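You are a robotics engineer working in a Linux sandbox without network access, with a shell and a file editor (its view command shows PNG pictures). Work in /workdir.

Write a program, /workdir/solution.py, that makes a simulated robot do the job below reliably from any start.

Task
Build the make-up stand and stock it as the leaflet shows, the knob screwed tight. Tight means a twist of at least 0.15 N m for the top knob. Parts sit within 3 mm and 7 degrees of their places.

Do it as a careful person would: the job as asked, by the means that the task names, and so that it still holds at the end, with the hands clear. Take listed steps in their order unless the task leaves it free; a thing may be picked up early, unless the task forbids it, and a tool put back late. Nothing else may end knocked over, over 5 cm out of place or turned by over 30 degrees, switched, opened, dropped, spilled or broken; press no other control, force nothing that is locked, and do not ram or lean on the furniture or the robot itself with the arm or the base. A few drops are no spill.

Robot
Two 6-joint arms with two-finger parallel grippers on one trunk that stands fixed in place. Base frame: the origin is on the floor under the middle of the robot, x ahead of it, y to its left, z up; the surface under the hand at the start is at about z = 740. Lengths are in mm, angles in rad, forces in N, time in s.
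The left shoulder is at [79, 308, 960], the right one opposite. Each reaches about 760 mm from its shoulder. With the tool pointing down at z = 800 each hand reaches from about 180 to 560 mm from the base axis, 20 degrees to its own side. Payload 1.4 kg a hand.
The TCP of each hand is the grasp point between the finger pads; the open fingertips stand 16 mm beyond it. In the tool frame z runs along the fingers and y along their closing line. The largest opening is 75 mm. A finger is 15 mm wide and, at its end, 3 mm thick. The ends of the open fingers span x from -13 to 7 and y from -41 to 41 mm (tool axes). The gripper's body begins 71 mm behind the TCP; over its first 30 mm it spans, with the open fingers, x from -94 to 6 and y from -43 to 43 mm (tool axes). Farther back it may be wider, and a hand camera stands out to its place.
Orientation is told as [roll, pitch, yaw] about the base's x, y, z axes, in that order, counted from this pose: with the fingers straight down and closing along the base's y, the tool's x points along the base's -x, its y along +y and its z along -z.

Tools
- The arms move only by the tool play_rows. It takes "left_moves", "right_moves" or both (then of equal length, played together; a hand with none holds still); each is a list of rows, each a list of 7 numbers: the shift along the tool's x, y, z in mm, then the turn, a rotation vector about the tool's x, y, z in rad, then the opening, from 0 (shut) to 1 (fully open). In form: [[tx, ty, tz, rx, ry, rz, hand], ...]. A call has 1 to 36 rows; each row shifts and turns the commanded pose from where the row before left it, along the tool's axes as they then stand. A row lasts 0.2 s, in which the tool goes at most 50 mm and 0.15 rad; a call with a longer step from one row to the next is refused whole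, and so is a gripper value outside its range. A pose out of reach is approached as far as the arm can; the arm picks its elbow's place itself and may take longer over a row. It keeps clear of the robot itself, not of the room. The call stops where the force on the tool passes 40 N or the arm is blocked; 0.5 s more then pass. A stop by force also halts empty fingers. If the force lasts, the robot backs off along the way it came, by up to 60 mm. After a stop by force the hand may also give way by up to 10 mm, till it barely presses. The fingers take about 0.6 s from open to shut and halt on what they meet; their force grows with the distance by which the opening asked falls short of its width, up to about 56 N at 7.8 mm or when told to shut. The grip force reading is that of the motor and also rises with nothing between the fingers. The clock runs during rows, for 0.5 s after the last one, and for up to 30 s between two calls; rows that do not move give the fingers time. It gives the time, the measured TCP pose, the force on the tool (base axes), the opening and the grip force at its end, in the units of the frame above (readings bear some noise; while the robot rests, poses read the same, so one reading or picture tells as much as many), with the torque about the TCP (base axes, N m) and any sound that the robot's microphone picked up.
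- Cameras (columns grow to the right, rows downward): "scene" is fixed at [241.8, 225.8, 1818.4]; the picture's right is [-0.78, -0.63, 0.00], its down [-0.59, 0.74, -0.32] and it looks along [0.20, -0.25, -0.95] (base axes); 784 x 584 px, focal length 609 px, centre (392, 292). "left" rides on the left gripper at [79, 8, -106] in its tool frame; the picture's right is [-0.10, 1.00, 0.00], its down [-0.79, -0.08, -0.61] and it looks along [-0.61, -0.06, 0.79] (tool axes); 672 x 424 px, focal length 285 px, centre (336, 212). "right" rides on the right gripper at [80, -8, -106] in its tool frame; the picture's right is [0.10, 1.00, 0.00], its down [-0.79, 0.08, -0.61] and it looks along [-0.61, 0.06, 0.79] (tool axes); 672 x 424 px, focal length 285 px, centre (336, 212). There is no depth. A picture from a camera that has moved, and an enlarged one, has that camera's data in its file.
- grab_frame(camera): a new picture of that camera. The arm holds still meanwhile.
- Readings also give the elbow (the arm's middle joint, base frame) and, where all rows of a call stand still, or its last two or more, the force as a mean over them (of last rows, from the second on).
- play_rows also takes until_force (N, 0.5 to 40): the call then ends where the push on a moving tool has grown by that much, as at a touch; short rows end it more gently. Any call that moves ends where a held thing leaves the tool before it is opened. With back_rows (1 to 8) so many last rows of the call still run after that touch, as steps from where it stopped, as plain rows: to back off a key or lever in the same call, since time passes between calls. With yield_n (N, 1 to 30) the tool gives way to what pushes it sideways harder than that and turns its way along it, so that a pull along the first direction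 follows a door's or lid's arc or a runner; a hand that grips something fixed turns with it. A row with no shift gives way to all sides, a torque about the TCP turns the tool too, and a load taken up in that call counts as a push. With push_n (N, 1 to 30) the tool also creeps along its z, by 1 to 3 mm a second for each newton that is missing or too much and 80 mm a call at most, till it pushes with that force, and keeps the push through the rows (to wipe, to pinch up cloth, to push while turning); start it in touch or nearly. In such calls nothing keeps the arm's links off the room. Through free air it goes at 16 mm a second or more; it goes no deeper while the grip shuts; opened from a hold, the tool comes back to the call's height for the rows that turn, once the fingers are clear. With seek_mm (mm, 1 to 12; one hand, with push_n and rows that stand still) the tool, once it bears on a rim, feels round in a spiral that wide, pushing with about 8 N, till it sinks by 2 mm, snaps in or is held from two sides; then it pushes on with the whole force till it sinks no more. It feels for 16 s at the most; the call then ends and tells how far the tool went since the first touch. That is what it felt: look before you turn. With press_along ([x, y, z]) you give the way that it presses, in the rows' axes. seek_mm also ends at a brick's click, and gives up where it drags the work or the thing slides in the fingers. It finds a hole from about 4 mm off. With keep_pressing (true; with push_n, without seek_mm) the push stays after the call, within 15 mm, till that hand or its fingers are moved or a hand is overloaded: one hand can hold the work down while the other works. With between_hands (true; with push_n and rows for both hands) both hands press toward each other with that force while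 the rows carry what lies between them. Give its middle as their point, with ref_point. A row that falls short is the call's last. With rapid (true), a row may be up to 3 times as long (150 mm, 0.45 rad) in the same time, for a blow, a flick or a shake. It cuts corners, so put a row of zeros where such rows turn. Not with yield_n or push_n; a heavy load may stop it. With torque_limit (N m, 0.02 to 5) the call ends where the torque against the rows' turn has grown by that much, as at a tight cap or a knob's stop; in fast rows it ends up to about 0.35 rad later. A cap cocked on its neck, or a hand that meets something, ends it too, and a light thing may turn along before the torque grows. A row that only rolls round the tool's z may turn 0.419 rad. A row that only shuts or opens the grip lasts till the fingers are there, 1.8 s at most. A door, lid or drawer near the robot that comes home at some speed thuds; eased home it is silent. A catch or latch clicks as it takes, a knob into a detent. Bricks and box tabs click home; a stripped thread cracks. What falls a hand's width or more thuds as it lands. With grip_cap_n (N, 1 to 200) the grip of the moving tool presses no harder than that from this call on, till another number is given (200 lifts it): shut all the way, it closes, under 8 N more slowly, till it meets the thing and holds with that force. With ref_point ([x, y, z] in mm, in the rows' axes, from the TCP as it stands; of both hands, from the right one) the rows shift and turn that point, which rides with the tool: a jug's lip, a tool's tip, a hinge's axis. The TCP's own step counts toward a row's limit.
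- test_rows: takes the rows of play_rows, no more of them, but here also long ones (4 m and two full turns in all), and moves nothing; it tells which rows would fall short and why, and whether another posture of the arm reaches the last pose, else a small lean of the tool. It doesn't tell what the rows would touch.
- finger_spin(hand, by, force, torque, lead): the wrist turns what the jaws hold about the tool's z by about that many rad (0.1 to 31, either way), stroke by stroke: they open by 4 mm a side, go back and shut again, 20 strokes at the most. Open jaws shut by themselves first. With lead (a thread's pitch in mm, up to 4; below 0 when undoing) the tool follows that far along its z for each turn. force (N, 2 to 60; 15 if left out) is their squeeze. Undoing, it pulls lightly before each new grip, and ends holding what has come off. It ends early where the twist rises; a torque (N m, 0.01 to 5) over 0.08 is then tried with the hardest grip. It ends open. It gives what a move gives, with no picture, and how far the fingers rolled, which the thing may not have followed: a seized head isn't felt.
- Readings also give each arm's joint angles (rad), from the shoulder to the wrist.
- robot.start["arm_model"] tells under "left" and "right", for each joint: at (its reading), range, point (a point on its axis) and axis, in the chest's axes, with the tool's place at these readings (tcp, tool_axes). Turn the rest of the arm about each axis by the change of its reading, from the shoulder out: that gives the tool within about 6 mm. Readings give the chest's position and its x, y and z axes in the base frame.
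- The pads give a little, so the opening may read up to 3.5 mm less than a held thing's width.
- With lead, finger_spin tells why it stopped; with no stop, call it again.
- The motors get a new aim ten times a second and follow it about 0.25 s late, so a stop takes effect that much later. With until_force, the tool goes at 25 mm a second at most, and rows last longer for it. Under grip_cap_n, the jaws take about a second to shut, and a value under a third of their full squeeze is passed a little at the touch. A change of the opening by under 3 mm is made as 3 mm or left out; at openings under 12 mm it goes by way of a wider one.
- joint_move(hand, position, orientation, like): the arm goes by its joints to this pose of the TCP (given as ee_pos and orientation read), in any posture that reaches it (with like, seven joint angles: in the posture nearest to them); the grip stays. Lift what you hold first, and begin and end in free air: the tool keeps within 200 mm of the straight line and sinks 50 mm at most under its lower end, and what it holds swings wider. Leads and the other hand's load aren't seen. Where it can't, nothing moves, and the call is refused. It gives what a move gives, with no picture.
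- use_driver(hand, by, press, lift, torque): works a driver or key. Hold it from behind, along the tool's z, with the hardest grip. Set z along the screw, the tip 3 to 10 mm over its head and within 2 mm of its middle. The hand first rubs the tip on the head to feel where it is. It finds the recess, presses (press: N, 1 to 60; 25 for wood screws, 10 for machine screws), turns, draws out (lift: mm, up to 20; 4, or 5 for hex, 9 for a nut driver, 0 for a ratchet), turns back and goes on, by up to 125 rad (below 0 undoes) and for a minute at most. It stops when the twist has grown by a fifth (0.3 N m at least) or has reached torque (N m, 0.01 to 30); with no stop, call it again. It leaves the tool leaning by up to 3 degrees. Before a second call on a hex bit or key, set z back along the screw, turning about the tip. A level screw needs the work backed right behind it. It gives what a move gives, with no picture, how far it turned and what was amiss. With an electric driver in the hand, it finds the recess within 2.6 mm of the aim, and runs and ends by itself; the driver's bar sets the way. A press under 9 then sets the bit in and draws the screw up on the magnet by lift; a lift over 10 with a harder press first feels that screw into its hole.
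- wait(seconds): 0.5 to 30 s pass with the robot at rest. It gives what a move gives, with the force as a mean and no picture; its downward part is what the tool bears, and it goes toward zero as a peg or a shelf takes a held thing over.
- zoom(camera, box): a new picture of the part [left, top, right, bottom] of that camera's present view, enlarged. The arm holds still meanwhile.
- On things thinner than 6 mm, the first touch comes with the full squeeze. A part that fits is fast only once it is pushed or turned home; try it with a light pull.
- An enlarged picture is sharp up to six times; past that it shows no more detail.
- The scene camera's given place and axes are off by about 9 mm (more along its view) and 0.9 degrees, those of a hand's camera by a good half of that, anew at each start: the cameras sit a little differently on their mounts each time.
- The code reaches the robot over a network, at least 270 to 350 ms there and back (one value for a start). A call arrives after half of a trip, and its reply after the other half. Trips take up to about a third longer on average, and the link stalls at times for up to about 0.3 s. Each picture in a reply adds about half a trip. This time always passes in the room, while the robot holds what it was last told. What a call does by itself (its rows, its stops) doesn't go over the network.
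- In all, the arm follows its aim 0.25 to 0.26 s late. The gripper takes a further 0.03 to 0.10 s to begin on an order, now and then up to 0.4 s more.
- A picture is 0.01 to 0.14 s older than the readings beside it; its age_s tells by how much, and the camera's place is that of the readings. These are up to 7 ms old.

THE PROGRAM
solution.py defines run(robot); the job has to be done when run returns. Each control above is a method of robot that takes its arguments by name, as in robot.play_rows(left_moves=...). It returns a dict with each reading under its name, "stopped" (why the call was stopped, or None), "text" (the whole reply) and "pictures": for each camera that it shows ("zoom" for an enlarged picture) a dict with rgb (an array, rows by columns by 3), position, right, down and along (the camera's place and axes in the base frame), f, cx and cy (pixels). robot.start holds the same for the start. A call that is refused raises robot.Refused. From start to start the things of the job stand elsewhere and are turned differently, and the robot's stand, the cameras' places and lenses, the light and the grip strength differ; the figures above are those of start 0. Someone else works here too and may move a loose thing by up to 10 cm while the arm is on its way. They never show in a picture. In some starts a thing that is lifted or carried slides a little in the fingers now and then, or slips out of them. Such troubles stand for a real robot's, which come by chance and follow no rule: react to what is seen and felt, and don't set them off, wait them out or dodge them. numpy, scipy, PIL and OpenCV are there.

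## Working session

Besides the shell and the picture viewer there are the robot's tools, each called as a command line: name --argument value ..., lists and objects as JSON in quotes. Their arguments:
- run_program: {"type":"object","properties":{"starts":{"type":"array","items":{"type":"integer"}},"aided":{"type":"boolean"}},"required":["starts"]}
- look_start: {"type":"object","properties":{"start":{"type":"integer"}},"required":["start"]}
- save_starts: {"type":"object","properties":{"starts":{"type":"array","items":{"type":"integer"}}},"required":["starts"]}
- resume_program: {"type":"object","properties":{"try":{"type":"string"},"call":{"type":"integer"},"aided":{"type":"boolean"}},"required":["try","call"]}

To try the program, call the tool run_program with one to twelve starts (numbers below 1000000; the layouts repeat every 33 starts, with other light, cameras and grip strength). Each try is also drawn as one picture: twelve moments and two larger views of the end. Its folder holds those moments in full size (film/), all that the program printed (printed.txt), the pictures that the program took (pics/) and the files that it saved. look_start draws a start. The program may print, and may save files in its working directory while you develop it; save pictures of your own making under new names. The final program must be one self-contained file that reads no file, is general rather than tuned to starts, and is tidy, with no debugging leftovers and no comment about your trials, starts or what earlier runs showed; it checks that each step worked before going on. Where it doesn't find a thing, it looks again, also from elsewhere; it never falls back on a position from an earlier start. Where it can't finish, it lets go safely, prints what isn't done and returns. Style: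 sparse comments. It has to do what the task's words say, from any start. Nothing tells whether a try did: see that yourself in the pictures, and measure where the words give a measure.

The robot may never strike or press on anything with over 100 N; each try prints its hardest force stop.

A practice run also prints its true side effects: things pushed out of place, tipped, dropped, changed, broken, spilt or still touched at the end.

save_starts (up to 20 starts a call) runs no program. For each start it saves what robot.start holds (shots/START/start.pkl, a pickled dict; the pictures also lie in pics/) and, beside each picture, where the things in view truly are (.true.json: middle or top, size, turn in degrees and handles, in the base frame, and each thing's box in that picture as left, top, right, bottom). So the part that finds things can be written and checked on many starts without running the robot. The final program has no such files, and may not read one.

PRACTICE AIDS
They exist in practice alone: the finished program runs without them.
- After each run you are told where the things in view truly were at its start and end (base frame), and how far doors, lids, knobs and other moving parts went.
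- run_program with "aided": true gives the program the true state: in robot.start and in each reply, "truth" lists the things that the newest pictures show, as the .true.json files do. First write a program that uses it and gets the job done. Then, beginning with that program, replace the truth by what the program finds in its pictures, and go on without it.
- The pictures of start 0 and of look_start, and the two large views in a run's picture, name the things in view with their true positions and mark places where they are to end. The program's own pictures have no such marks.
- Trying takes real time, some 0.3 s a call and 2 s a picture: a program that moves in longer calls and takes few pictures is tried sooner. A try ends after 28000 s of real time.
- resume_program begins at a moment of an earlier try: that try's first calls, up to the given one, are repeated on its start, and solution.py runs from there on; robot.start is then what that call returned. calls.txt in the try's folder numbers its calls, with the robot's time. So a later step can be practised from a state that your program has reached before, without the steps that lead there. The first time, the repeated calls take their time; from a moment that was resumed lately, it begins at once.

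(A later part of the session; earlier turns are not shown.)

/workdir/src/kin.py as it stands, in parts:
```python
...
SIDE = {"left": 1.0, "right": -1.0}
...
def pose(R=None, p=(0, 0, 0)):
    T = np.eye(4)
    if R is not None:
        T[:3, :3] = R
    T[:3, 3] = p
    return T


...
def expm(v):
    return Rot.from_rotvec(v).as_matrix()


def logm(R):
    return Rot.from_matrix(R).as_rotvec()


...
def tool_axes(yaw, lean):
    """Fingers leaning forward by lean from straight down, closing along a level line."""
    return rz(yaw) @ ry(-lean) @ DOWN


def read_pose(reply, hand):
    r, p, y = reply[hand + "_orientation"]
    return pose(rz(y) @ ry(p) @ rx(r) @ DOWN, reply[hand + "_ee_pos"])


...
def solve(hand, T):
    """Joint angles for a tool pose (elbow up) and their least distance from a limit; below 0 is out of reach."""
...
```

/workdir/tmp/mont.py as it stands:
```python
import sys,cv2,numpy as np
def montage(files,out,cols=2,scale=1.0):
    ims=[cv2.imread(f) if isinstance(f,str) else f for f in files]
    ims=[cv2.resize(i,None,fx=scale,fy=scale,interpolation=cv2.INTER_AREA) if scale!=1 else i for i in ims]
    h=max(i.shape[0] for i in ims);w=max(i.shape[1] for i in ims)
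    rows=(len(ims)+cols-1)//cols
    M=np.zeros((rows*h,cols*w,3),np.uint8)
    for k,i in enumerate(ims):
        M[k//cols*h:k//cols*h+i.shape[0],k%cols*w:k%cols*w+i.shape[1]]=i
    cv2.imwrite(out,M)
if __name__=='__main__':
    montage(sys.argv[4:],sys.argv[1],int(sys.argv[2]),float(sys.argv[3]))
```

```bash
cd /workdir; ls runs; cat runs/*3_start0/printed.txt
```

```text
002_start0
003_start0
/workdir/runs/003_start0 ['.link', 'solution.py', 'printed.txt', 'pics'] True 2
a t 2.5 err [ 2.   0.6 -1.8] rot [-0.29 -0.69 -0.92] dq [-0.09 -0.34  0.83 -1.21 -0.1  -0.95] F [-7.4, 1.7, -1.4] None [] 3.23
time_s: 2.5
left_ee_pos: [442.0, 200.6, 898.2]
left_orientation: [-0.005, -0.012, -0.016]
left_ft_force: [-7.4, 1.7, -1.4]
left_ft_torque: [0.04, -0.07, -0.07]
left_finger_gap: 74.9
left_finger_force: 0.0
left_joint angles: [0.23, 0.668, 0.0, 1.255, 1.206, 1.569, 0.215]
left_elbow: [239.1, 257.9, 1167.0]
right_ee_pos: [303.9, -253.0, 963.4]
right_orientation: [0.007, -0.005, 0.007]
right_ft_force: [0.5, -0.4, 0.3]
right_ft_torque: [-0.01, -0.01, -0.01]
right_finger_gap: 74.9
right_finger_force: 0.0
right_joint angles: [0.159, 0.07, 0.0, 1.817, 1.246, 1.564, 0.152]
right_elbow: [98.2, -294.0, 1223.1]
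left joints allow a turn about the tool's z of: [2.269, -1.745]
chest position: [-0.2, 0.1, 959.9]
chest axes: [[1.0, 0.0, 0.0], [0.0, 1.0, 0.0], [0.0, 0.0, 1.0]]
same t 3.5 err [ 0.9  0.2 -1.5] rot [-0.23 -0.4  -0.57] dq [-0.09 -0.22  0.6  -0.81 -0.1  -0.55] F [-8.0, 2.7, -0.7] None [] 1.33
same t 5.6 err [ 1.   0.1 -1.5] rot [-0.23 -0.4  -0.52] dq [-0.09 -0.22  0.54 -0.81 -0.1  -0.55] F [-6.8, 2.0, -0.9] None [] 2.46
ax0 1 t 7.2 err [ 0.8  0.6 -0.6] rot [-0.23 -0.51 -0.52] dq [-0.12 -0.36  0.61 -0.81 -0.1  -0.52] F [-8.1, 1.6, -2.2] None [] 1.37
ax0 1 t 8.2 err [1.5 0.2 0.2] rot [-0.23 -0.51 -0.52] dq [-0.09 -0.32  0.34 -0.63 -0.1  -0.49] F [-7.9, 0.5, -0.7] None [] 1.26
ax0 1 t 9.2 err [0.2 0.3 0. ] rot [-0.23 -0.4  -0.52] dq [-0.06 -0.46  0.65 -0.74 -0.1  -0.46] F [-8.5, 1.7, -1.9] None [] 1.28
ax0 1 t 10.3 err [ 0.6 -0.1  0.2] rot [-0.23 -0.4  -0.52] dq [-0.03 -0.31  0.39 -0.51 -0.1  -0.43] F [-7.8, 2.3, -1.6] None [] 1.22
ax0 2 t 11.6 err [0.3 0.  0.3] rot [-0.17 -0.4  -0.4 ] dq [ 0.03 -0.31  0.44 -0.51 -0.1  -0.37] F [-7.8, 2.0, -1.0] None [] 1.61
ax0 2 t 12.6 err [1.  0.1 0.6] rot [-0.23 -0.4  -0.29] dq [-0.03 -0.26  0.23 -0.41 -0.1  -0.31] F [-7.8, 1.3, -1.3] None [] 2.16
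ax0 2 t 13.7 err [ 0.4 -0.4  0.2] rot [-0.17 -0.4  -0.4 ] dq [ 0.03 -0.38  0.54 -0.65 -0.1  -0.26] F [-8.2, 2.3, -0.6] None [] 1.4
ax0 -1 t 14.7 err [ 2.  -0.7 -0.1] rot [-0.23 -0.4  -0.29] dq [ 0.    0.11 -0.13 -0.36 -0.1  -0.28] F [-7.5, 1.8, -1.8] None [] 1.26
ax0 -1 t 15.8 err [ 2.3 -1.   0.2] rot [-0.17 -0.29 -0.4 ] dq [ 0.09  0.26 -0.46 -0.18 -0.1  -0.31] F [4.4, -0.6, 1.5] None [] 1.27
ax0 -1 t 16.8 err [ 0.6 -0.4 -1.8] rot [-0.11  0.17 -0.4 ] dq [ 0.06  0.4  -0.21  0.   -0.1  -0.34] F [7.3, -1.2, 0.1] None [] 1.3
ax0 -1 t 18.0 err [ 0.7 -0.4 -1.6] rot [-0.11  0.17 -0.4 ] dq [ 0.03  0.49 -0.42  0.06 -0.1  -0.37] F [7.0, -2.6, 1.2] None [] 2.47
ax0 -2 t 19.1 err [-0.2  0.1 -1.2] rot [ 0.    0.4  -0.52] dq [-0.03  0.49 -0.47  0.41 -0.1  -0.43] F [8.5, -1.9, -0.5] None [] 1.37
ax0 -2 t 20.1 err [-1.6  0.8 -1.6] rot [ 0.12  0.8  -0.52] dq [-0.03  0.48 -0.34  0.63 -0.1  -0.49] F [8.6, -1.9, 0.2] None [] 1.37
ax0 -2 t 21.1 err [-0.9  0.7 -1.3] rot [ 0.12  0.8  -0.52] dq [-0.09  0.69 -0.77  0.91 -0.1  -0.55] F [8.9, -1.8, 1.2] None [] 1.32
ax1 1 t 22.1 err [-2.   1.  -1.4] rot [ 0.12  0.8  -0.4 ] dq [-0.02  0.35 -0.18  0.54 -0.1  -0.42] F [7.9, -1.2, 0.0] None [] 1.35
ax1 1 t 23.3 err [-1.6  0.5 -1.5] rot [ 0.12  0.69 -0.29] dq [-0.01  0.41 -0.17  0.58 -0.1  -0.29] F [8.2, -3.0, 1.0] None [] 2.28
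ax1 1 t 24.3 err [-1.7 -0.3 -1.5] rot [ 0.12  0.69 -0.29] dq [ 0.01  0.47 -0.26  0.5  -0.1  -0.17] F [5.8, -1.9, 0.3] None [] 1.19
ax1 1 t 25.3 err [-1.6 -0.1 -0.7] rot [ 0.    0.57 -0.11] dq [ 0.02  0.29 -0.35  0.54 -0.1  -0.04] F [8.2, -2.7, 0.2] None [] 1.31
ax1 2 t 26.4 err [-2. -1. -1.] rot [ 0.11  0.69 -0.  ] dq [ 0.22  0.41 -0.25  0.61 -0.1   0.22] F [8.3, -3.3, 1.1] None [] 1.33
ax1 2 t 27.5 err [-1.2  0.1 -0.7] rot [0.11 0.69 0.4 ] dq [-0.04  0.46 -0.43  0.68 -0.1   0.36] F [7.3, -1.7, -0.4] None [] 1.36
ax1 2 t 28.5 err [-1.8  0.2 -1. ] rot [0.11 0.8  0.57] dq [-0.07  0.45 -0.32  0.64 -0.1   0.51] F [8.4, -2.7, 0.7] None [] 2.0
ax1 -1 t 29.5 err [-1.5  0.2 -1.2] rot [0.11 0.69 0.4 ] dq [-0.14  0.4  -0.23  0.6  -0.1   0.38] F [5.3, -1.7, 0.0] None [] 1.31
ax1 -1 t 30.5 err [-2.1  0.4 -1.1] rot [0.11 0.69 0.34] dq [-0.04  0.34 -0.15  0.57 -0.1   0.25] F [5.1, -1.0, -0.2] None [] 1.32
ax1 -1 t 31.5 err [-2.2  1.  -1. ] rot [0.11 0.69 0.34] dq [-0.17  0.29 -0.06  0.53 -0.1   0.12] F [4.5, -0.6, 0.1] None [] 1.25
ax1 -1 t 32.6 err [-2.6  1.1 -1.3] rot [0.11 0.8  0.11] dq [-0.12  0.12  0.15  0.38 -0.1  -0.01] F [8.8, -1.0, 1.1] None [] 1.33
ax1 -2 t 33.6 err [-2.3  0.9 -1. ] rot [ 0.    0.57 -0.17] dq [-0.04  0.12  0.22  0.31 -0.1  -0.27] F [-3.1, 1.5, -1.7] None [] 2.06
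ax1 -2 t 34.8 err [-1.8  1.1 -0.6] rot [ 0.    0.52 -0.4 ] dq [-0.12  0.01  0.12  0.24 -0.1  -0.52] F [-2.9, 2.1, -1.9] None [] 1.4
ax1 -2 t 35.9 err [-0.6  1.8  0.5] rot [-0.11  0.17 -0.52] dq [-0.15 -0.11  0.03  0.16 -0.1  -0.67] F [-6.5, 2.7, -1.9] None [] 1.26
ax2 1 t 36.9 err [-0.6  1.8 -0.4] rot [-0.11  0.17 -0.52] dq [-0.15 -0.08  0.21 -0.05 -0.1  -0.67] F [-3.7, 1.3, -0.5] None [] 1.22
ax2 1 t 38.0 err [ 0.2  1.7 -0.7] rot [-0.11  0.   -0.52] dq [-0.15 -0.06  0.17 -0.15 -0.1  -0.67] F [-5.4, 2.6, -2.4] None [] 1.35
ax2 1 t 39.1 err [1.8 1.2 0.4] rot [-0.23 -0.29 -0.52] dq [-0.15  0.08 -0.22 -0.13 -0.1  -0.67] F [-6.2, 1.6, -1.5] None [] 2.13
ax2 1 t 40.1 err [1.5 0.9 0.1] rot [-0.12 -0.23 -0.52] dq [-0.15  0.11 -0.14 -0.17 -0.1  -0.67] F [-5.4, 2.1, -1.7] None [] 1.25
ax2 2 t 41.1 err [ 2.1  0.6 -0.3] rot [-0.23 -0.29 -0.52] dq [-0.15  0.15 -0.16 -0.31 -0.1  -0.67] F [-4.7, 1.9, -1.9] None [] 1.31
ax2 2 t 42.2 err [ 2.5  0.2 -0.2] rot [-0.17 -0.4  -0.46] dq [-0.09  0.19 -0.34 -0.23 -0.1  -0.55] F [-7.0, 2.6, -1.8] None [] 1.29
ax2 2 t 43.2 err [ 2.1  0.5 -0.4] rot [-0.17 -0.29 -0.52] dq [-0.15  0.23 -0.35 -0.14 -0.1  -0.55] F [-5.4, 0.9, -2.3] None [] 1.3
ax2 -1 t 44.2 err [1.9 0.6 0.7] rot [-0.17 -0.17 -0.52] dq [-0.15  0.21 -0.55  0.07 -0.1  -0.55] F [0.3, 1.0, -0.2] None [] 2.0
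ax2 -1 t 45.2 err [1.1 0.9 0.9] rot [-0.11  0.   -0.4 ] dq [-0.15  0.19 -0.46  0.29 -0.1  -0.55] F [2.4, -0.2, 1.4] None [] 1.17
ax2 -1 t 46.3 err [1.  0.9 1.8] rot [-0.11  0.   -0.4 ] dq [-0.15  0.17 -0.65  0.5  -0.1  -0.55] F [3.0, -0.4, 0.6] None [] 1.22
ax2 -1 t 47.3 err [0.4 1.5 1.8] rot [-0.11  0.23 -0.4 ] dq [-0.15  0.15 -0.62  0.6  -0.1  -0.55] F [2.6, -0.8, 1.7] None [] 1.27
ax2 -2 t 48.3 err [-0.9  1.2  1.6] rot [ 0.    0.4  -0.52] dq [-0.15  0.11 -0.43  0.75 -0.1  -0.55] F [0.2, 0.6, 2.0] None [] 1.3
ax2 -2 t 49.3 err [-0.3  1.6  2.5] rot [ 0.    0.29 -0.4 ] dq [-0.15  0.06 -0.63  0.77 -0.1  -0.55] F [0.5, -0.4, 2.5] None [] 1.96
ax2 -2 t 50.4 err [-1.3  1.1  1.7] rot [ 0.    0.4  -0.52] dq [-0.09  0.01 -0.26  0.68 -0.1  -0.55] F [0.7, 0.6, 2.8] None [] 1.18
rot0 1 t 51.4 err [-1.3  0.4  1.2] rot [-0.48  0.17 -0.51] dq [-0.12 -0.25  0.15  0.17 -0.56 -0.64] F [-1.0, 1.7, 1.6] None [] 1.41
rot0 1 t 52.4 err [-0.3 -0.4  0.3] rot [-0.62  0.   -0.52] dq [-0.09 -0.11  0.17 -0.24 -0.55 -0.61] F [-7.8, 3.8, -1.8] None [] 1.32
rot0 1 t 53.5 err [ 1.2 -0.7  0.7] rot [-0.71 -0.4  -0.52] dq [-0.17 -0.33  0.2  -0.54 -0.6  -0.7 ] F [2.5, 0.0, 1.2] None [] 1.33
rot0 1 t 54.5 err [ 2.2 -1.5  0.9] rot [-0.79 -0.28 -0.63] dq [-0.14  0.02 -0.39 -0.16 -0.76 -0.69] F [-7.3, 2.3, -1.6] None [] 2.01
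rot0 -1 t 55.6 err [-1.3  0.6 -0.9] rot [ 0.44  0.4  -0.4 ] dq [ 0.12  0.19 -0.03  0.26  0.31 -0.3 ] F [6.6, -1.5, 0.3] None [] 1.39
rot0 -1 t 56.7 err [-0.7  1.4 -0.9] rot [ 0.86  0.52 -0.  ] dq [ 0.08  0.46 -0.46  0.68  0.76  0.08] F [4.5, -1.7, 0.7] None [] 1.43
rot0 -1 t 57.8 err [-1.9  1.6 -1.5] rot [0.77 0.52 0.4 ] dq [0.05 0.21 0.04 0.39 0.64 0.45] F [7.7, -2.8, 0.8] None [] 1.41
rot0 -1 t 58.8 err [-2.   1.4 -1. ] rot [0.8  0.52 0.51] dq [0.14 0.06 0.14 0.39 0.7  0.54] F [7.1, -2.2, -0.3] None [] 1.38
rot1 1 t 59.9 err [ 2.  -0.3  0.1] rot [ 0.29 -0.71  0.4 ] dq [ 0.11 -0.09  0.03 -0.54  0.53  0.51] F [-7.0, 1.0, -0.7] None [] 2.13
rot1 1 t 60.9 err [1.6 0.6 1. ] rot [ 0.4  -1.02  0.39] dq [ 0.08 -0.67  0.69 -0.86  0.64  0.49] F [-9.0, 1.4, -1.6] None [] 1.33
rot1 1 t 62.1 err [1.8 0.3 0.9] rot [ 0.29 -0.99  0.27] dq [ 0.11 -0.58  0.65 -0.84  0.46  0.41] F [-7.2, 1.6, -1.9] None [] 1.38
rot1 1 t 63.1 err [2.  1.1 0.5] rot [ 0.29 -0.91  0.27] dq [-0.04 -0.52  0.63 -0.9   0.51  0.28] F [-9.1, 0.8, -1.8] None [] 1.32
rot1 -1 t 64.2 err [-1.8  1.7 -1.6] rot [0.4  0.61 0.26] dq [-0.12  0.33  0.02  0.42  0.17  0.18] F [8.5, -1.7, 0.8] None [] 1.38
rot1 -1 t 65.4 err [-1.8  0.6 -1.2] rot [0.29 0.92 0.1 ] dq [ 0.02  0.53 -0.45  0.86  0.06  0.09] F [8.9, -2.0, 0.0] None [] 2.43
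rot1 -1 t 66.5 err [-1.8  0.4 -0.5] rot [0.11 0.89 0.11] dq [-0.06  0.59 -0.66  1.01 -0.16 -0.  ] F [7.1, -1.3, 0.7] None [] 1.24
rot1 -1 t 67.6 err [-2.6  0.4 -1.2] rot [-0.12  1.09  0.12] dq [-0.15  0.41 -0.26  0.79 -0.39 -0.09] F [7.9, -1.6, 0.7] None [] 1.32
rot2 1 t 68.6 err [-1.8  0.6 -1.3] rot [-0.18  0.8  -0.6 ] dq [-0.17  0.34 -0.05  0.53 -0.39 -0.77] F [2.2, -0.2, -0.7] None [] 1.14
rot2 1 t 69.7 err [-1.4  0.8 -1.3] rot [-0.19  0.68 -0.8 ] dq [-0.18  0.39 -0.13  0.45 -0.39 -0.87] F [2.7, -0.9, -0.7] None [] 1.25
rot2 1 t 70.7 err [-1.4  0.2 -1.5] rot [-0.26  0.68 -0.82] dq [-0.09  0.33 -0.1   0.37 -0.39 -0.85] F [8.5, -1.6, 1.1] None [] 1.91
rot2 1 t 72.0 err [-0.8 -0.2 -1.3] rot [-0.21  0.56 -0.91] dq [ 0.01  0.5  -0.43  0.52 -0.27 -0.89] F [-2.9, 1.1, -2.7] None [] 1.44
rot2 -1 t 73.0 err [-0.4 -1.1 -0.9] rot [-0.2   0.51  0.27] dq [ 0.03  0.44 -0.45  0.49 -0.27  0.24] F [-2.9, 0.5, -2.1] None [] 1.34
rot2 -1 t 74.1 err [-0.4 -0.7 -0.7] rot [-0.19  0.51  0.81] dq [-0.07  0.28 -0.36  0.34 -0.27  0.74] F [3.6, -1.1, 0.2] None [] 1.38
rot2 -1 t 75.2 err [-0.8 -1.3 -0.7] rot [-0.24  0.51  0.72] dq [ 0.01  0.23 -0.28  0.31 -0.27  0.72] F [1.7, -1.2, -1.4] None [] 1.35
rot2 -1 t 76.2 err [-0.8 -1.1 -0.8] rot [-0.23  0.51  0.92] dq [-0.09  0.29 -0.2   0.28 -0.27  0.82] F [-1.8, 2.0, -1.7] None [] 2.02
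```

```bash
cd /workdir
cat > src/dev.py <<'EOF'
import pickle,os,time
from kin import *
np.set_printoptions(precision=2,suppress=True,linewidth=170)
class Dev:
    def __init__(s,robot):
        s.r=robot;s.cmd={h:read_pose(robot.start,h) for h in SIDE};s.grip={h:1.0 for h in SIDE};s.last=robot.start
        s.log=[];s.f=open('log.txt','w');s.n=0
    def p(s,*a): print(*a,file=s.f,flush=True)
    def rows(s,h,Ts,step=40,turn=0.13):
        C=s.cmd[h];out=[]
        for T in Ts:
            rv=logm(C[:3,:3].T@T[:3,:3]);d=T[:3,3]-C[:3,3]
            n=max(1,int(np.ceil(max(np.linalg.norm(d)/step,np.linalg.norm(rv)/turn))));R=C[:3,:3]
            for i in range(n):
                out.append([float(x) for x in(*(R.T@d/n),*(rv/n),s.grip[h])]);R=R@expm(rv/n)
            C=T
        return out
    def go(s,h,*Ts,tag='',step=40,still=0,**kw):
        rows=s.rows(h,Ts,step)+[[0,0,0,0,0,0,s.grip[h]]]*still
        for k in range(0,len(rows),36):
            r=s.r.play_rows(**{h+'_moves':rows[k:k+36]},**kw)
        T=s.cmd[h]=Ts[-1];M=read_pose(r,h);s.last=r
        s.p(tag,h,'t',r['time_s'],'pos',M[:3,3],'err',M[:3,3]-T[:3,3],'rot',np.degrees(logm(M[:3,:3]@T[:3,:3].T)),'F',r[h+'_ft_force'],'gap',r[h+'_finger_gap'],r[h+'_finger_force'],r['stopped'])
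        s.log.append(dict(kind='go',hand=h,tag=tag,cmd=T,reply={k:v for k,v in r.items() if k!='pictures'}))
        return r
    def shot(s,cam,box=None,tag=''):
        r=s.r.grab_frame(camera=cam) if box is None else s.r.zoom(camera=cam,box=[int(x) for x in box])
        pic=r['pictures'][cam if box is None else 'zoom']
        s.log.append(dict(kind='pic',cam=cam,tag=tag,pic=pic,reply={k:v for k,v in s.last.items() if k!='pictures'},own={k:v for k,v in r.items() if k!='pictures'}))
        return pic
    def box(s,pic,p,rad):
        d=np.array(p)-pic['position'];z=d@pic['along'];u=pic['cx']+pic['f']*(d@pic['right'])/z;v=pic['cy']+pic['f']*(d@pic['down'])/z
        H,W=pic['rgb'].shape[:2];r=min(rad*pic['f']/z,H/2);w=r*W/H
        u=np.clip(u,w,W-w);v=np.clip(v,r,H-r)
        return [u-w,v-r,u+w,v+r]
    def save(s): pickle.dump(s.log,open('log.pkl','wb'))
EOF
cat > solution.py <<'EOF'
import sys;sys.path.insert(0,'/workdir/src')
from dev import *
def run(robot):
    d=Dev(robot);D=np.radians
    def look(h,yaw,lean,p,targets):
        T=pose(tool_axes(D(yaw),D(lean)),p);assert solve(h,T)[1]>0,(p,solve(h,T))
        d.go(h,T,still=2);pic=d.shot(h)
        for t,r in targets: d.shot(h,d.box(pic,t,r))
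    LT=(543,198,755);ST=(520,-185,755)
    look('left',0,-20,(480,198,860),[(LT,95),(LT,35)])
    look('left',0,0,(470,198,800),[(LT,30)])
    look('left',-40,0,(500,230,830),[])
    look('left',0,25,(500,198,830),[])
    look('left',-90,0,(540,230,850),[])
    look('left',40,0,(470,160,900),[])
    look('left',-60,10,(500,340,880),[((490,382,770),50)])
    look('left',0,0,(300,413,960),[])
    look('right',0,-15,(480,-185,850),[(ST,80),(ST,25)])
    look('right',30,10,(480,-185,850),[(ST,80)])
    look('right',0,20,(420,-330,860),[((430,-400,750),45),((524,-332,776),50)])
    look('right',40,30,(430,-40,910),[((480,10,800),80),((480,10,860),25)])
    look('right',0,0,(340,-200,860),[((385,-196,774),50)])
    d.save()
EOF
```

```text
(no output)
```

run_program --starts '[0]'

```text
start 0: the program crashed; ended at 0 s after 0 calls; force stops 0; side effects: none; picture: runs/004_start0/film.png
truly, at the start (base frame, mm): large tier middle [543.0, 198.0, 750.0], turned 12.0 degrees; small tier middle [520.0, -185.0, 753.0], turned -90.0 degrees; divider panel middle [490.0, 382.0, 786.0], turned -97.0 degrees; night cream jar middle [361.0, 344.0, 759.0], turned -86.0 degrees; nail varnish bottle middle [347.0, 53.0, 774.0], turned 119.0 degrees; navy lipstick middle [416.0, -269.0, 776.0], turned -115.0 degrees; divider panel middle [528.0, 377.0, 786.0], turned -97.0 degrees; night cream jar middle [360.0, -74.0, 759.0], turned 33.0 degrees; nail varnish bottle middle [385.0, -196.0, 774.0], turned 22.0 degrees; navy lipstick middle [524.0, -332.0, 776.0], turned -1.0 degrees; divider panel middle [565.0, 372.0, 786.0], turned -97.0 degrees; night cream jar middle [361.0, 141.0, 759.0], turned -1.0 degrees; nail varnish bottle middle [624.0,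 -293.0, 774.0], turned 109.0 degrees; navy lipstick middle [396.0, -133.0, 776.0], turned -31.0 degrees; divider panel middle [603.0, 367.0, 786.0], turned -97.0 degrees; night cream jar middle [392.0, 230.0, 759.0], turned 29.0 degrees
truly, at the end (base frame, mm): large tier middle [543.0, 198.0, 750.0], turned 12.0 degrees; small tier middle [520.0, -185.0, 753.0], turned -90.0 degrees; divider panel middle [490.0, 382.0, 786.0], turned -97.0 degrees; night cream jar middle [361.0, 344.0, 759.0], turned -86.0 degrees; nail varnish bottle middle [347.0, 53.0, 774.0], turned 119.0 degrees; navy lipstick middle [416.0, -269.0, 776.0], turned -115.0 degrees; divider panel middle [528.0, 377.0, 786.0], turned -97.0 degrees; night cream jar middle [360.0, -74.0, 759.0], turned 33.0 degrees; nail varnish bottle middle [385.0, -196.0, 774.0], turned 22.0 degrees; navy lipstick middle [524.0, -332.0, 776.0], turned -1.0 degrees; divider panel middle [565.0, 372.0, 786.0], turned -97.0 degrees; night cream jar middle [361.0, 141.0, 759.0], turned -1.0 degrees; nail varnish bottle middle [624.0, -293.0, 774.0], turned 109.0 degrees; navy lipstick middle [396.0, -133.0, 776.0], turned -31.0 degrees; divider panel middle [603.0, 367.0, 786.0], turned -97.0 degrees; night cream jar middle [392.0, 230.0, 759.0], turned 29.0 degrees
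Traceback (most recent call last):
  File "solution.py", line 10, in run
    look('left',0,-20,(480,198,860),[(LT,95),(LT,35)])
    ~~~~^^^^^^^^^^^^^^^^^^^^^^^^^^^^^^^^^^^^^^^^^^^^^^
  File "solution.py", line 6, in look
    T=pose(tool_axes(D(yaw),D(lean)),p);assert solve(h,T)[1]>0,(p,solve(h,T))
                                               ^^^^^^^^^^^^^^^
AssertionError: ((480, 198, 860), (array([0.19, 1.37, 0.24, 1.88, 1.5 , 0.18]), np.float64(-0.3436898767670906)))
```

```bash
cd /workdir; cat runs/004_start0/log.txt; python3 tmp/mont.py tmp/a.png 3 1 $(ls runs/004_start0/pics/*.png | tail -n +4 | head -12); python3 tmp/mont.py tmp/b.png 3 1 $(ls runs/004_start0/pics/*.png | tail -n +16 | head -15)
```

```text
Traceback (most recent call last):
  File "/workdir/tmp/mont.py", line 12, in <module>
    montage(sys.argv[4:],sys.argv[1],int(sys.argv[2]),float(sys.argv[3]))
    ~~~~~~~^^^^^^^^^^^^^^^^^^^^^^^^^^^^^^^^^^^^^^^^^^^^^^^^^^^^^^^^^^^^^^
  File "/workdir/tmp/mont.py", line 5, in montage
    h=max(i.shape[0] for i in ims);w=max(i.shape[1] for i in ims)
ValueError: max() iterable argument is empty
Traceback (most recent call last):
  File "/workdir/tmp/mont.py", line 12, in <module>
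    montage(sys.argv[4:],sys.argv[1],int(sys.argv[2]),float(sys.argv[3]))
    ~~~~~~~^^^^^^^^^^^^^^^^^^^^^^^^^^^^^^^^^^^^^^^^^^^^^^^^^^^^^^^^^^^^^^
  File "/workdir/tmp/mont.py", line 5, in montage
    h=max(i.shape[0] for i in ims);w=max(i.shape[1] for i in ims)
ValueError: max() iterable argument is empty
```

```bash
cd /workdir; cat > solution.py <<'EOF'
import sys;sys.path.insert(0,'/workdir/src')
from dev import *
LT=(543,198,755);ST=(520,-185,755)
L=[('left',0,0,(490,198,850),[(LT,95),(LT,35)]),
('left',0,0,(470,198,800),[(LT,30)]),
('left',-40,0,(500,230,830),[]),
('left',0,25,(500,198,830),[]),
('left',-90,0,(540,230,850),[]),
('left',40,0,(470,160,880),[]),
('left',-60,10,(500,340,880),[((490,382,770),50)]),
('left',0,0,(300,413,960),[]),
('right',0,0,(480,-185,850),[(ST,80),(ST,25)]),
('right',30,10,(480,-185,850),[(ST,80)]),
('right',0,20,(420,-330,860),[((430,-400,750),45),((524,-332,776),50)]),
('right',40,30,(430,-40,910),[((480,10,800),80),((480,10,860),25)]),
('right',0,0,(340,-200,860),[((385,-196,774),50)])]
def run(robot):
    d=Dev(robot);D=np.radians
    for h,yaw,lean,p,targets in L:
        T=pose(tool_axes(D(yaw),D(lean)),p)
        d.go(h,T,still=2);pic=d.shot(h)
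        for t,r in targets: d.shot(h,d.box(pic,t,r))
    d.save()
EOF
python3 -c "
from solution import *
for h,yaw,lean,p,t in L: print(round(solve(h,pose(tool_axes(np.radians(yaw),np.radians(lean)),p))[1],2),end=' ')"
```

```text
0.3 0.54 0.37 1.09 0.25 0.31 0.42 0.29 0.33 0.63 1.01 0.97 0.65 
```

run_program --starts '[0]'

```text
start 0: the program ran to its end; ended at 50 s after 38 calls; force stops 0; side effects: none; picture: runs/005_start0/film.png
truly, at the start (base frame, mm): large tier middle [543.0, 198.0, 750.0], turned 12.0 degrees; small tier middle [520.0, -185.0, 753.0], turned -90.0 degrees; divider panel middle [490.0, 382.0, 786.0], turned -97.0 degrees; night cream jar middle [361.0, 344.0, 759.0], turned -86.0 degrees; nail varnish bottle middle [347.0, 53.0, 774.0], turned 119.0 degrees; navy lipstick middle [416.0, -269.0, 776.0], turned -115.0 degrees; divider panel middle [528.0, 377.0, 786.0], turned -97.0 degrees; night cream jar middle [360.0, -74.0, 759.0], turned 33.0 degrees; nail varnish bottle middle [385.0, -196.0, 774.0], turned 22.0 degrees; navy lipstick middle [524.0, -332.0, 776.0], turned -1.0 degrees; divider panel middle [565.0, 372.0, 786.0], turned -97.0 degrees; night cream jar middle [361.0, 141.0, 759.0], turned -1.0 degrees; nail varnish bottle middle [624.0, -293.0, 774.0], turned 109.0 degrees; navy lipstick middle [396.0, -133.0, 776.0], turned -31.0 degrees; divider panel middle [603.0, 367.0, 786.0], turned -97.0 degrees; night cream jar middle [392.0, 230.0, 759.0], turned 29.0 degrees
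truly, at the end (base frame, mm): large tier middle [543.0, 198.0, 750.0], turned 12.0 degrees; small tier middle [520.0, -185.0, 753.0], turned -90.0 degrees; divider panel middle [490.0, 382.0, 786.0], turned -97.0 degrees; night cream jar middle [361.0, 344.0, 759.0], turned -86.0 degrees; nail varnish bottle middle [347.0, 53.0, 774.0], turned 119.0 degrees; navy lipstick middle [416.0, -269.0, 776.0], turned -115.0 degrees; divider panel middle [528.0, 377.0, 786.0], turned -97.0 degrees; night cream jar middle [360.0, -74.0, 759.0], turned 33.0 degrees; nail varnish bottle middle [385.0, -196.0, 774.0], turned 22.0 degrees; divider panel middle [565.0, 372.0, 786.0], turned -97.0 degrees; night cream jar middle [361.0, 141.0, 759.0], turned -1.0 degrees; nail varnish bottle middle [624.0, -293.0, 774.0], turned 109.0 degrees; navy lipstick middle [396.0, -133.0, 776.0], turned -31.0 degrees; divider panel middle [603.0, 367.0, 786.0], turned -97.0 degrees; night cream jar middle [392.0, 230.0, 759.0], turned 29.0 degrees; nail varnish bottle middle [582.0, -458.0, 774.0], turned -146.0 degrees
```

```bash
cd /workdir; cat runs/005_start0/log.txt; python3 tmp/mont.py tmp/a.png 3 1 $(ls runs/005_start0/pics/*.png | tail -n +4 | head -12); python3 tmp/mont.py tmp/b.png 3 1 $(ls runs/005_start0/pics/*.png | tail -n +16 | head -15)
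```

```text
 left t 2.7 pos [491.3 197.8 849.6] err [ 1.3 -0.2 -0.4] rot [-0.17 -0.29 -0.69] F [-11.5, 2.6, -0.9] gap 74.9 0.0 None
 left t 6.0 pos [468.2 199.3 798.5] err [-1.8  1.3 -1.5] rot [ 0.12  0.92 -0.57] F [8.7, -1.9, -2.0] gap 74.9 0.1 None
 left t 9.5 pos [501.1 229.  830. ] err [ 1.1 -1.   0. ] rot [-0.07 -0.54  0.58] F [-8.9, 1.4, -0.5] gap 74.9 0.0 None
 left t 12.7 pos [496.6 198.7 827.4] err [-3.4  0.7 -2.6] rot [-0.1   0.99 -0.85] F [8.3, -1.6, -1.0] gap 74.9 0.1 None
 left t 17.1 pos [540.6 229.2 850.4] err [ 0.6 -0.8  0.4] rot [-0.57 -0.12  0.91] F [-10.6, 3.2, -1.4] gap 74.9 0.0 None
 left t 22.4 pos [468.  160.3 878.9] err [-2.   0.3 -1.1] rot [-0.31  0.64 -0.58] F [9.9, -2.3, 0.5] gap 74.9 0.1 None
 left t 26.9 pos [500.3 340.6 878.7] err [ 0.3  0.6 -1.3] rot [0.17 0.1  0.81] F [-0.9, 0.1, -3.2] gap 74.9 0.0 None
 left t 30.9 pos [301.6 413.2 961. ] err [1.6 0.2 1. ] rot [-0.23 -0.51 -0.57] F [5.1, 2.3, 1.3] gap 74.9 0.0 None
 right t 33.8 pos [ 480.4 -183.   852.6] err [0.4 2.  2.6] rot [ 0.46 -0.69  0.4 ] F [-9.6, -2.6, 0.3] gap 74.9 0.1 None
 right t 37.6 pos [ 477.7 -186.2  848.5] err [-2.3 -1.2 -1.5] rot [-0.3   0.52 -0.49] F [7.1, 2.3, -0.6] gap 74.9 0.1 None
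 right t 40.9 pos [ 417.1 -330.4  857.8] err [-2.9 -0.4 -2.2] rot [-0.17  0.81  0.46] F [5.2, -0.3, -0.5] gap 74.9 0.1 None
 right t 45.1 pos [430.5 -37.5 912.5] err [0.5 2.5 2.5] rot [ 0.38 -0.46 -0.52] F [-1.8, -1.1, 1.0] gap 74.9 0.0 None
 right t 49.3 pos [ 339.5 -198.9  859.4] err [-0.5  1.1 -0.6] rot [ 0.4  -0.11  0.52] F [-4.2, -1.4, -1.2] gap 74.9 0.1 None
```

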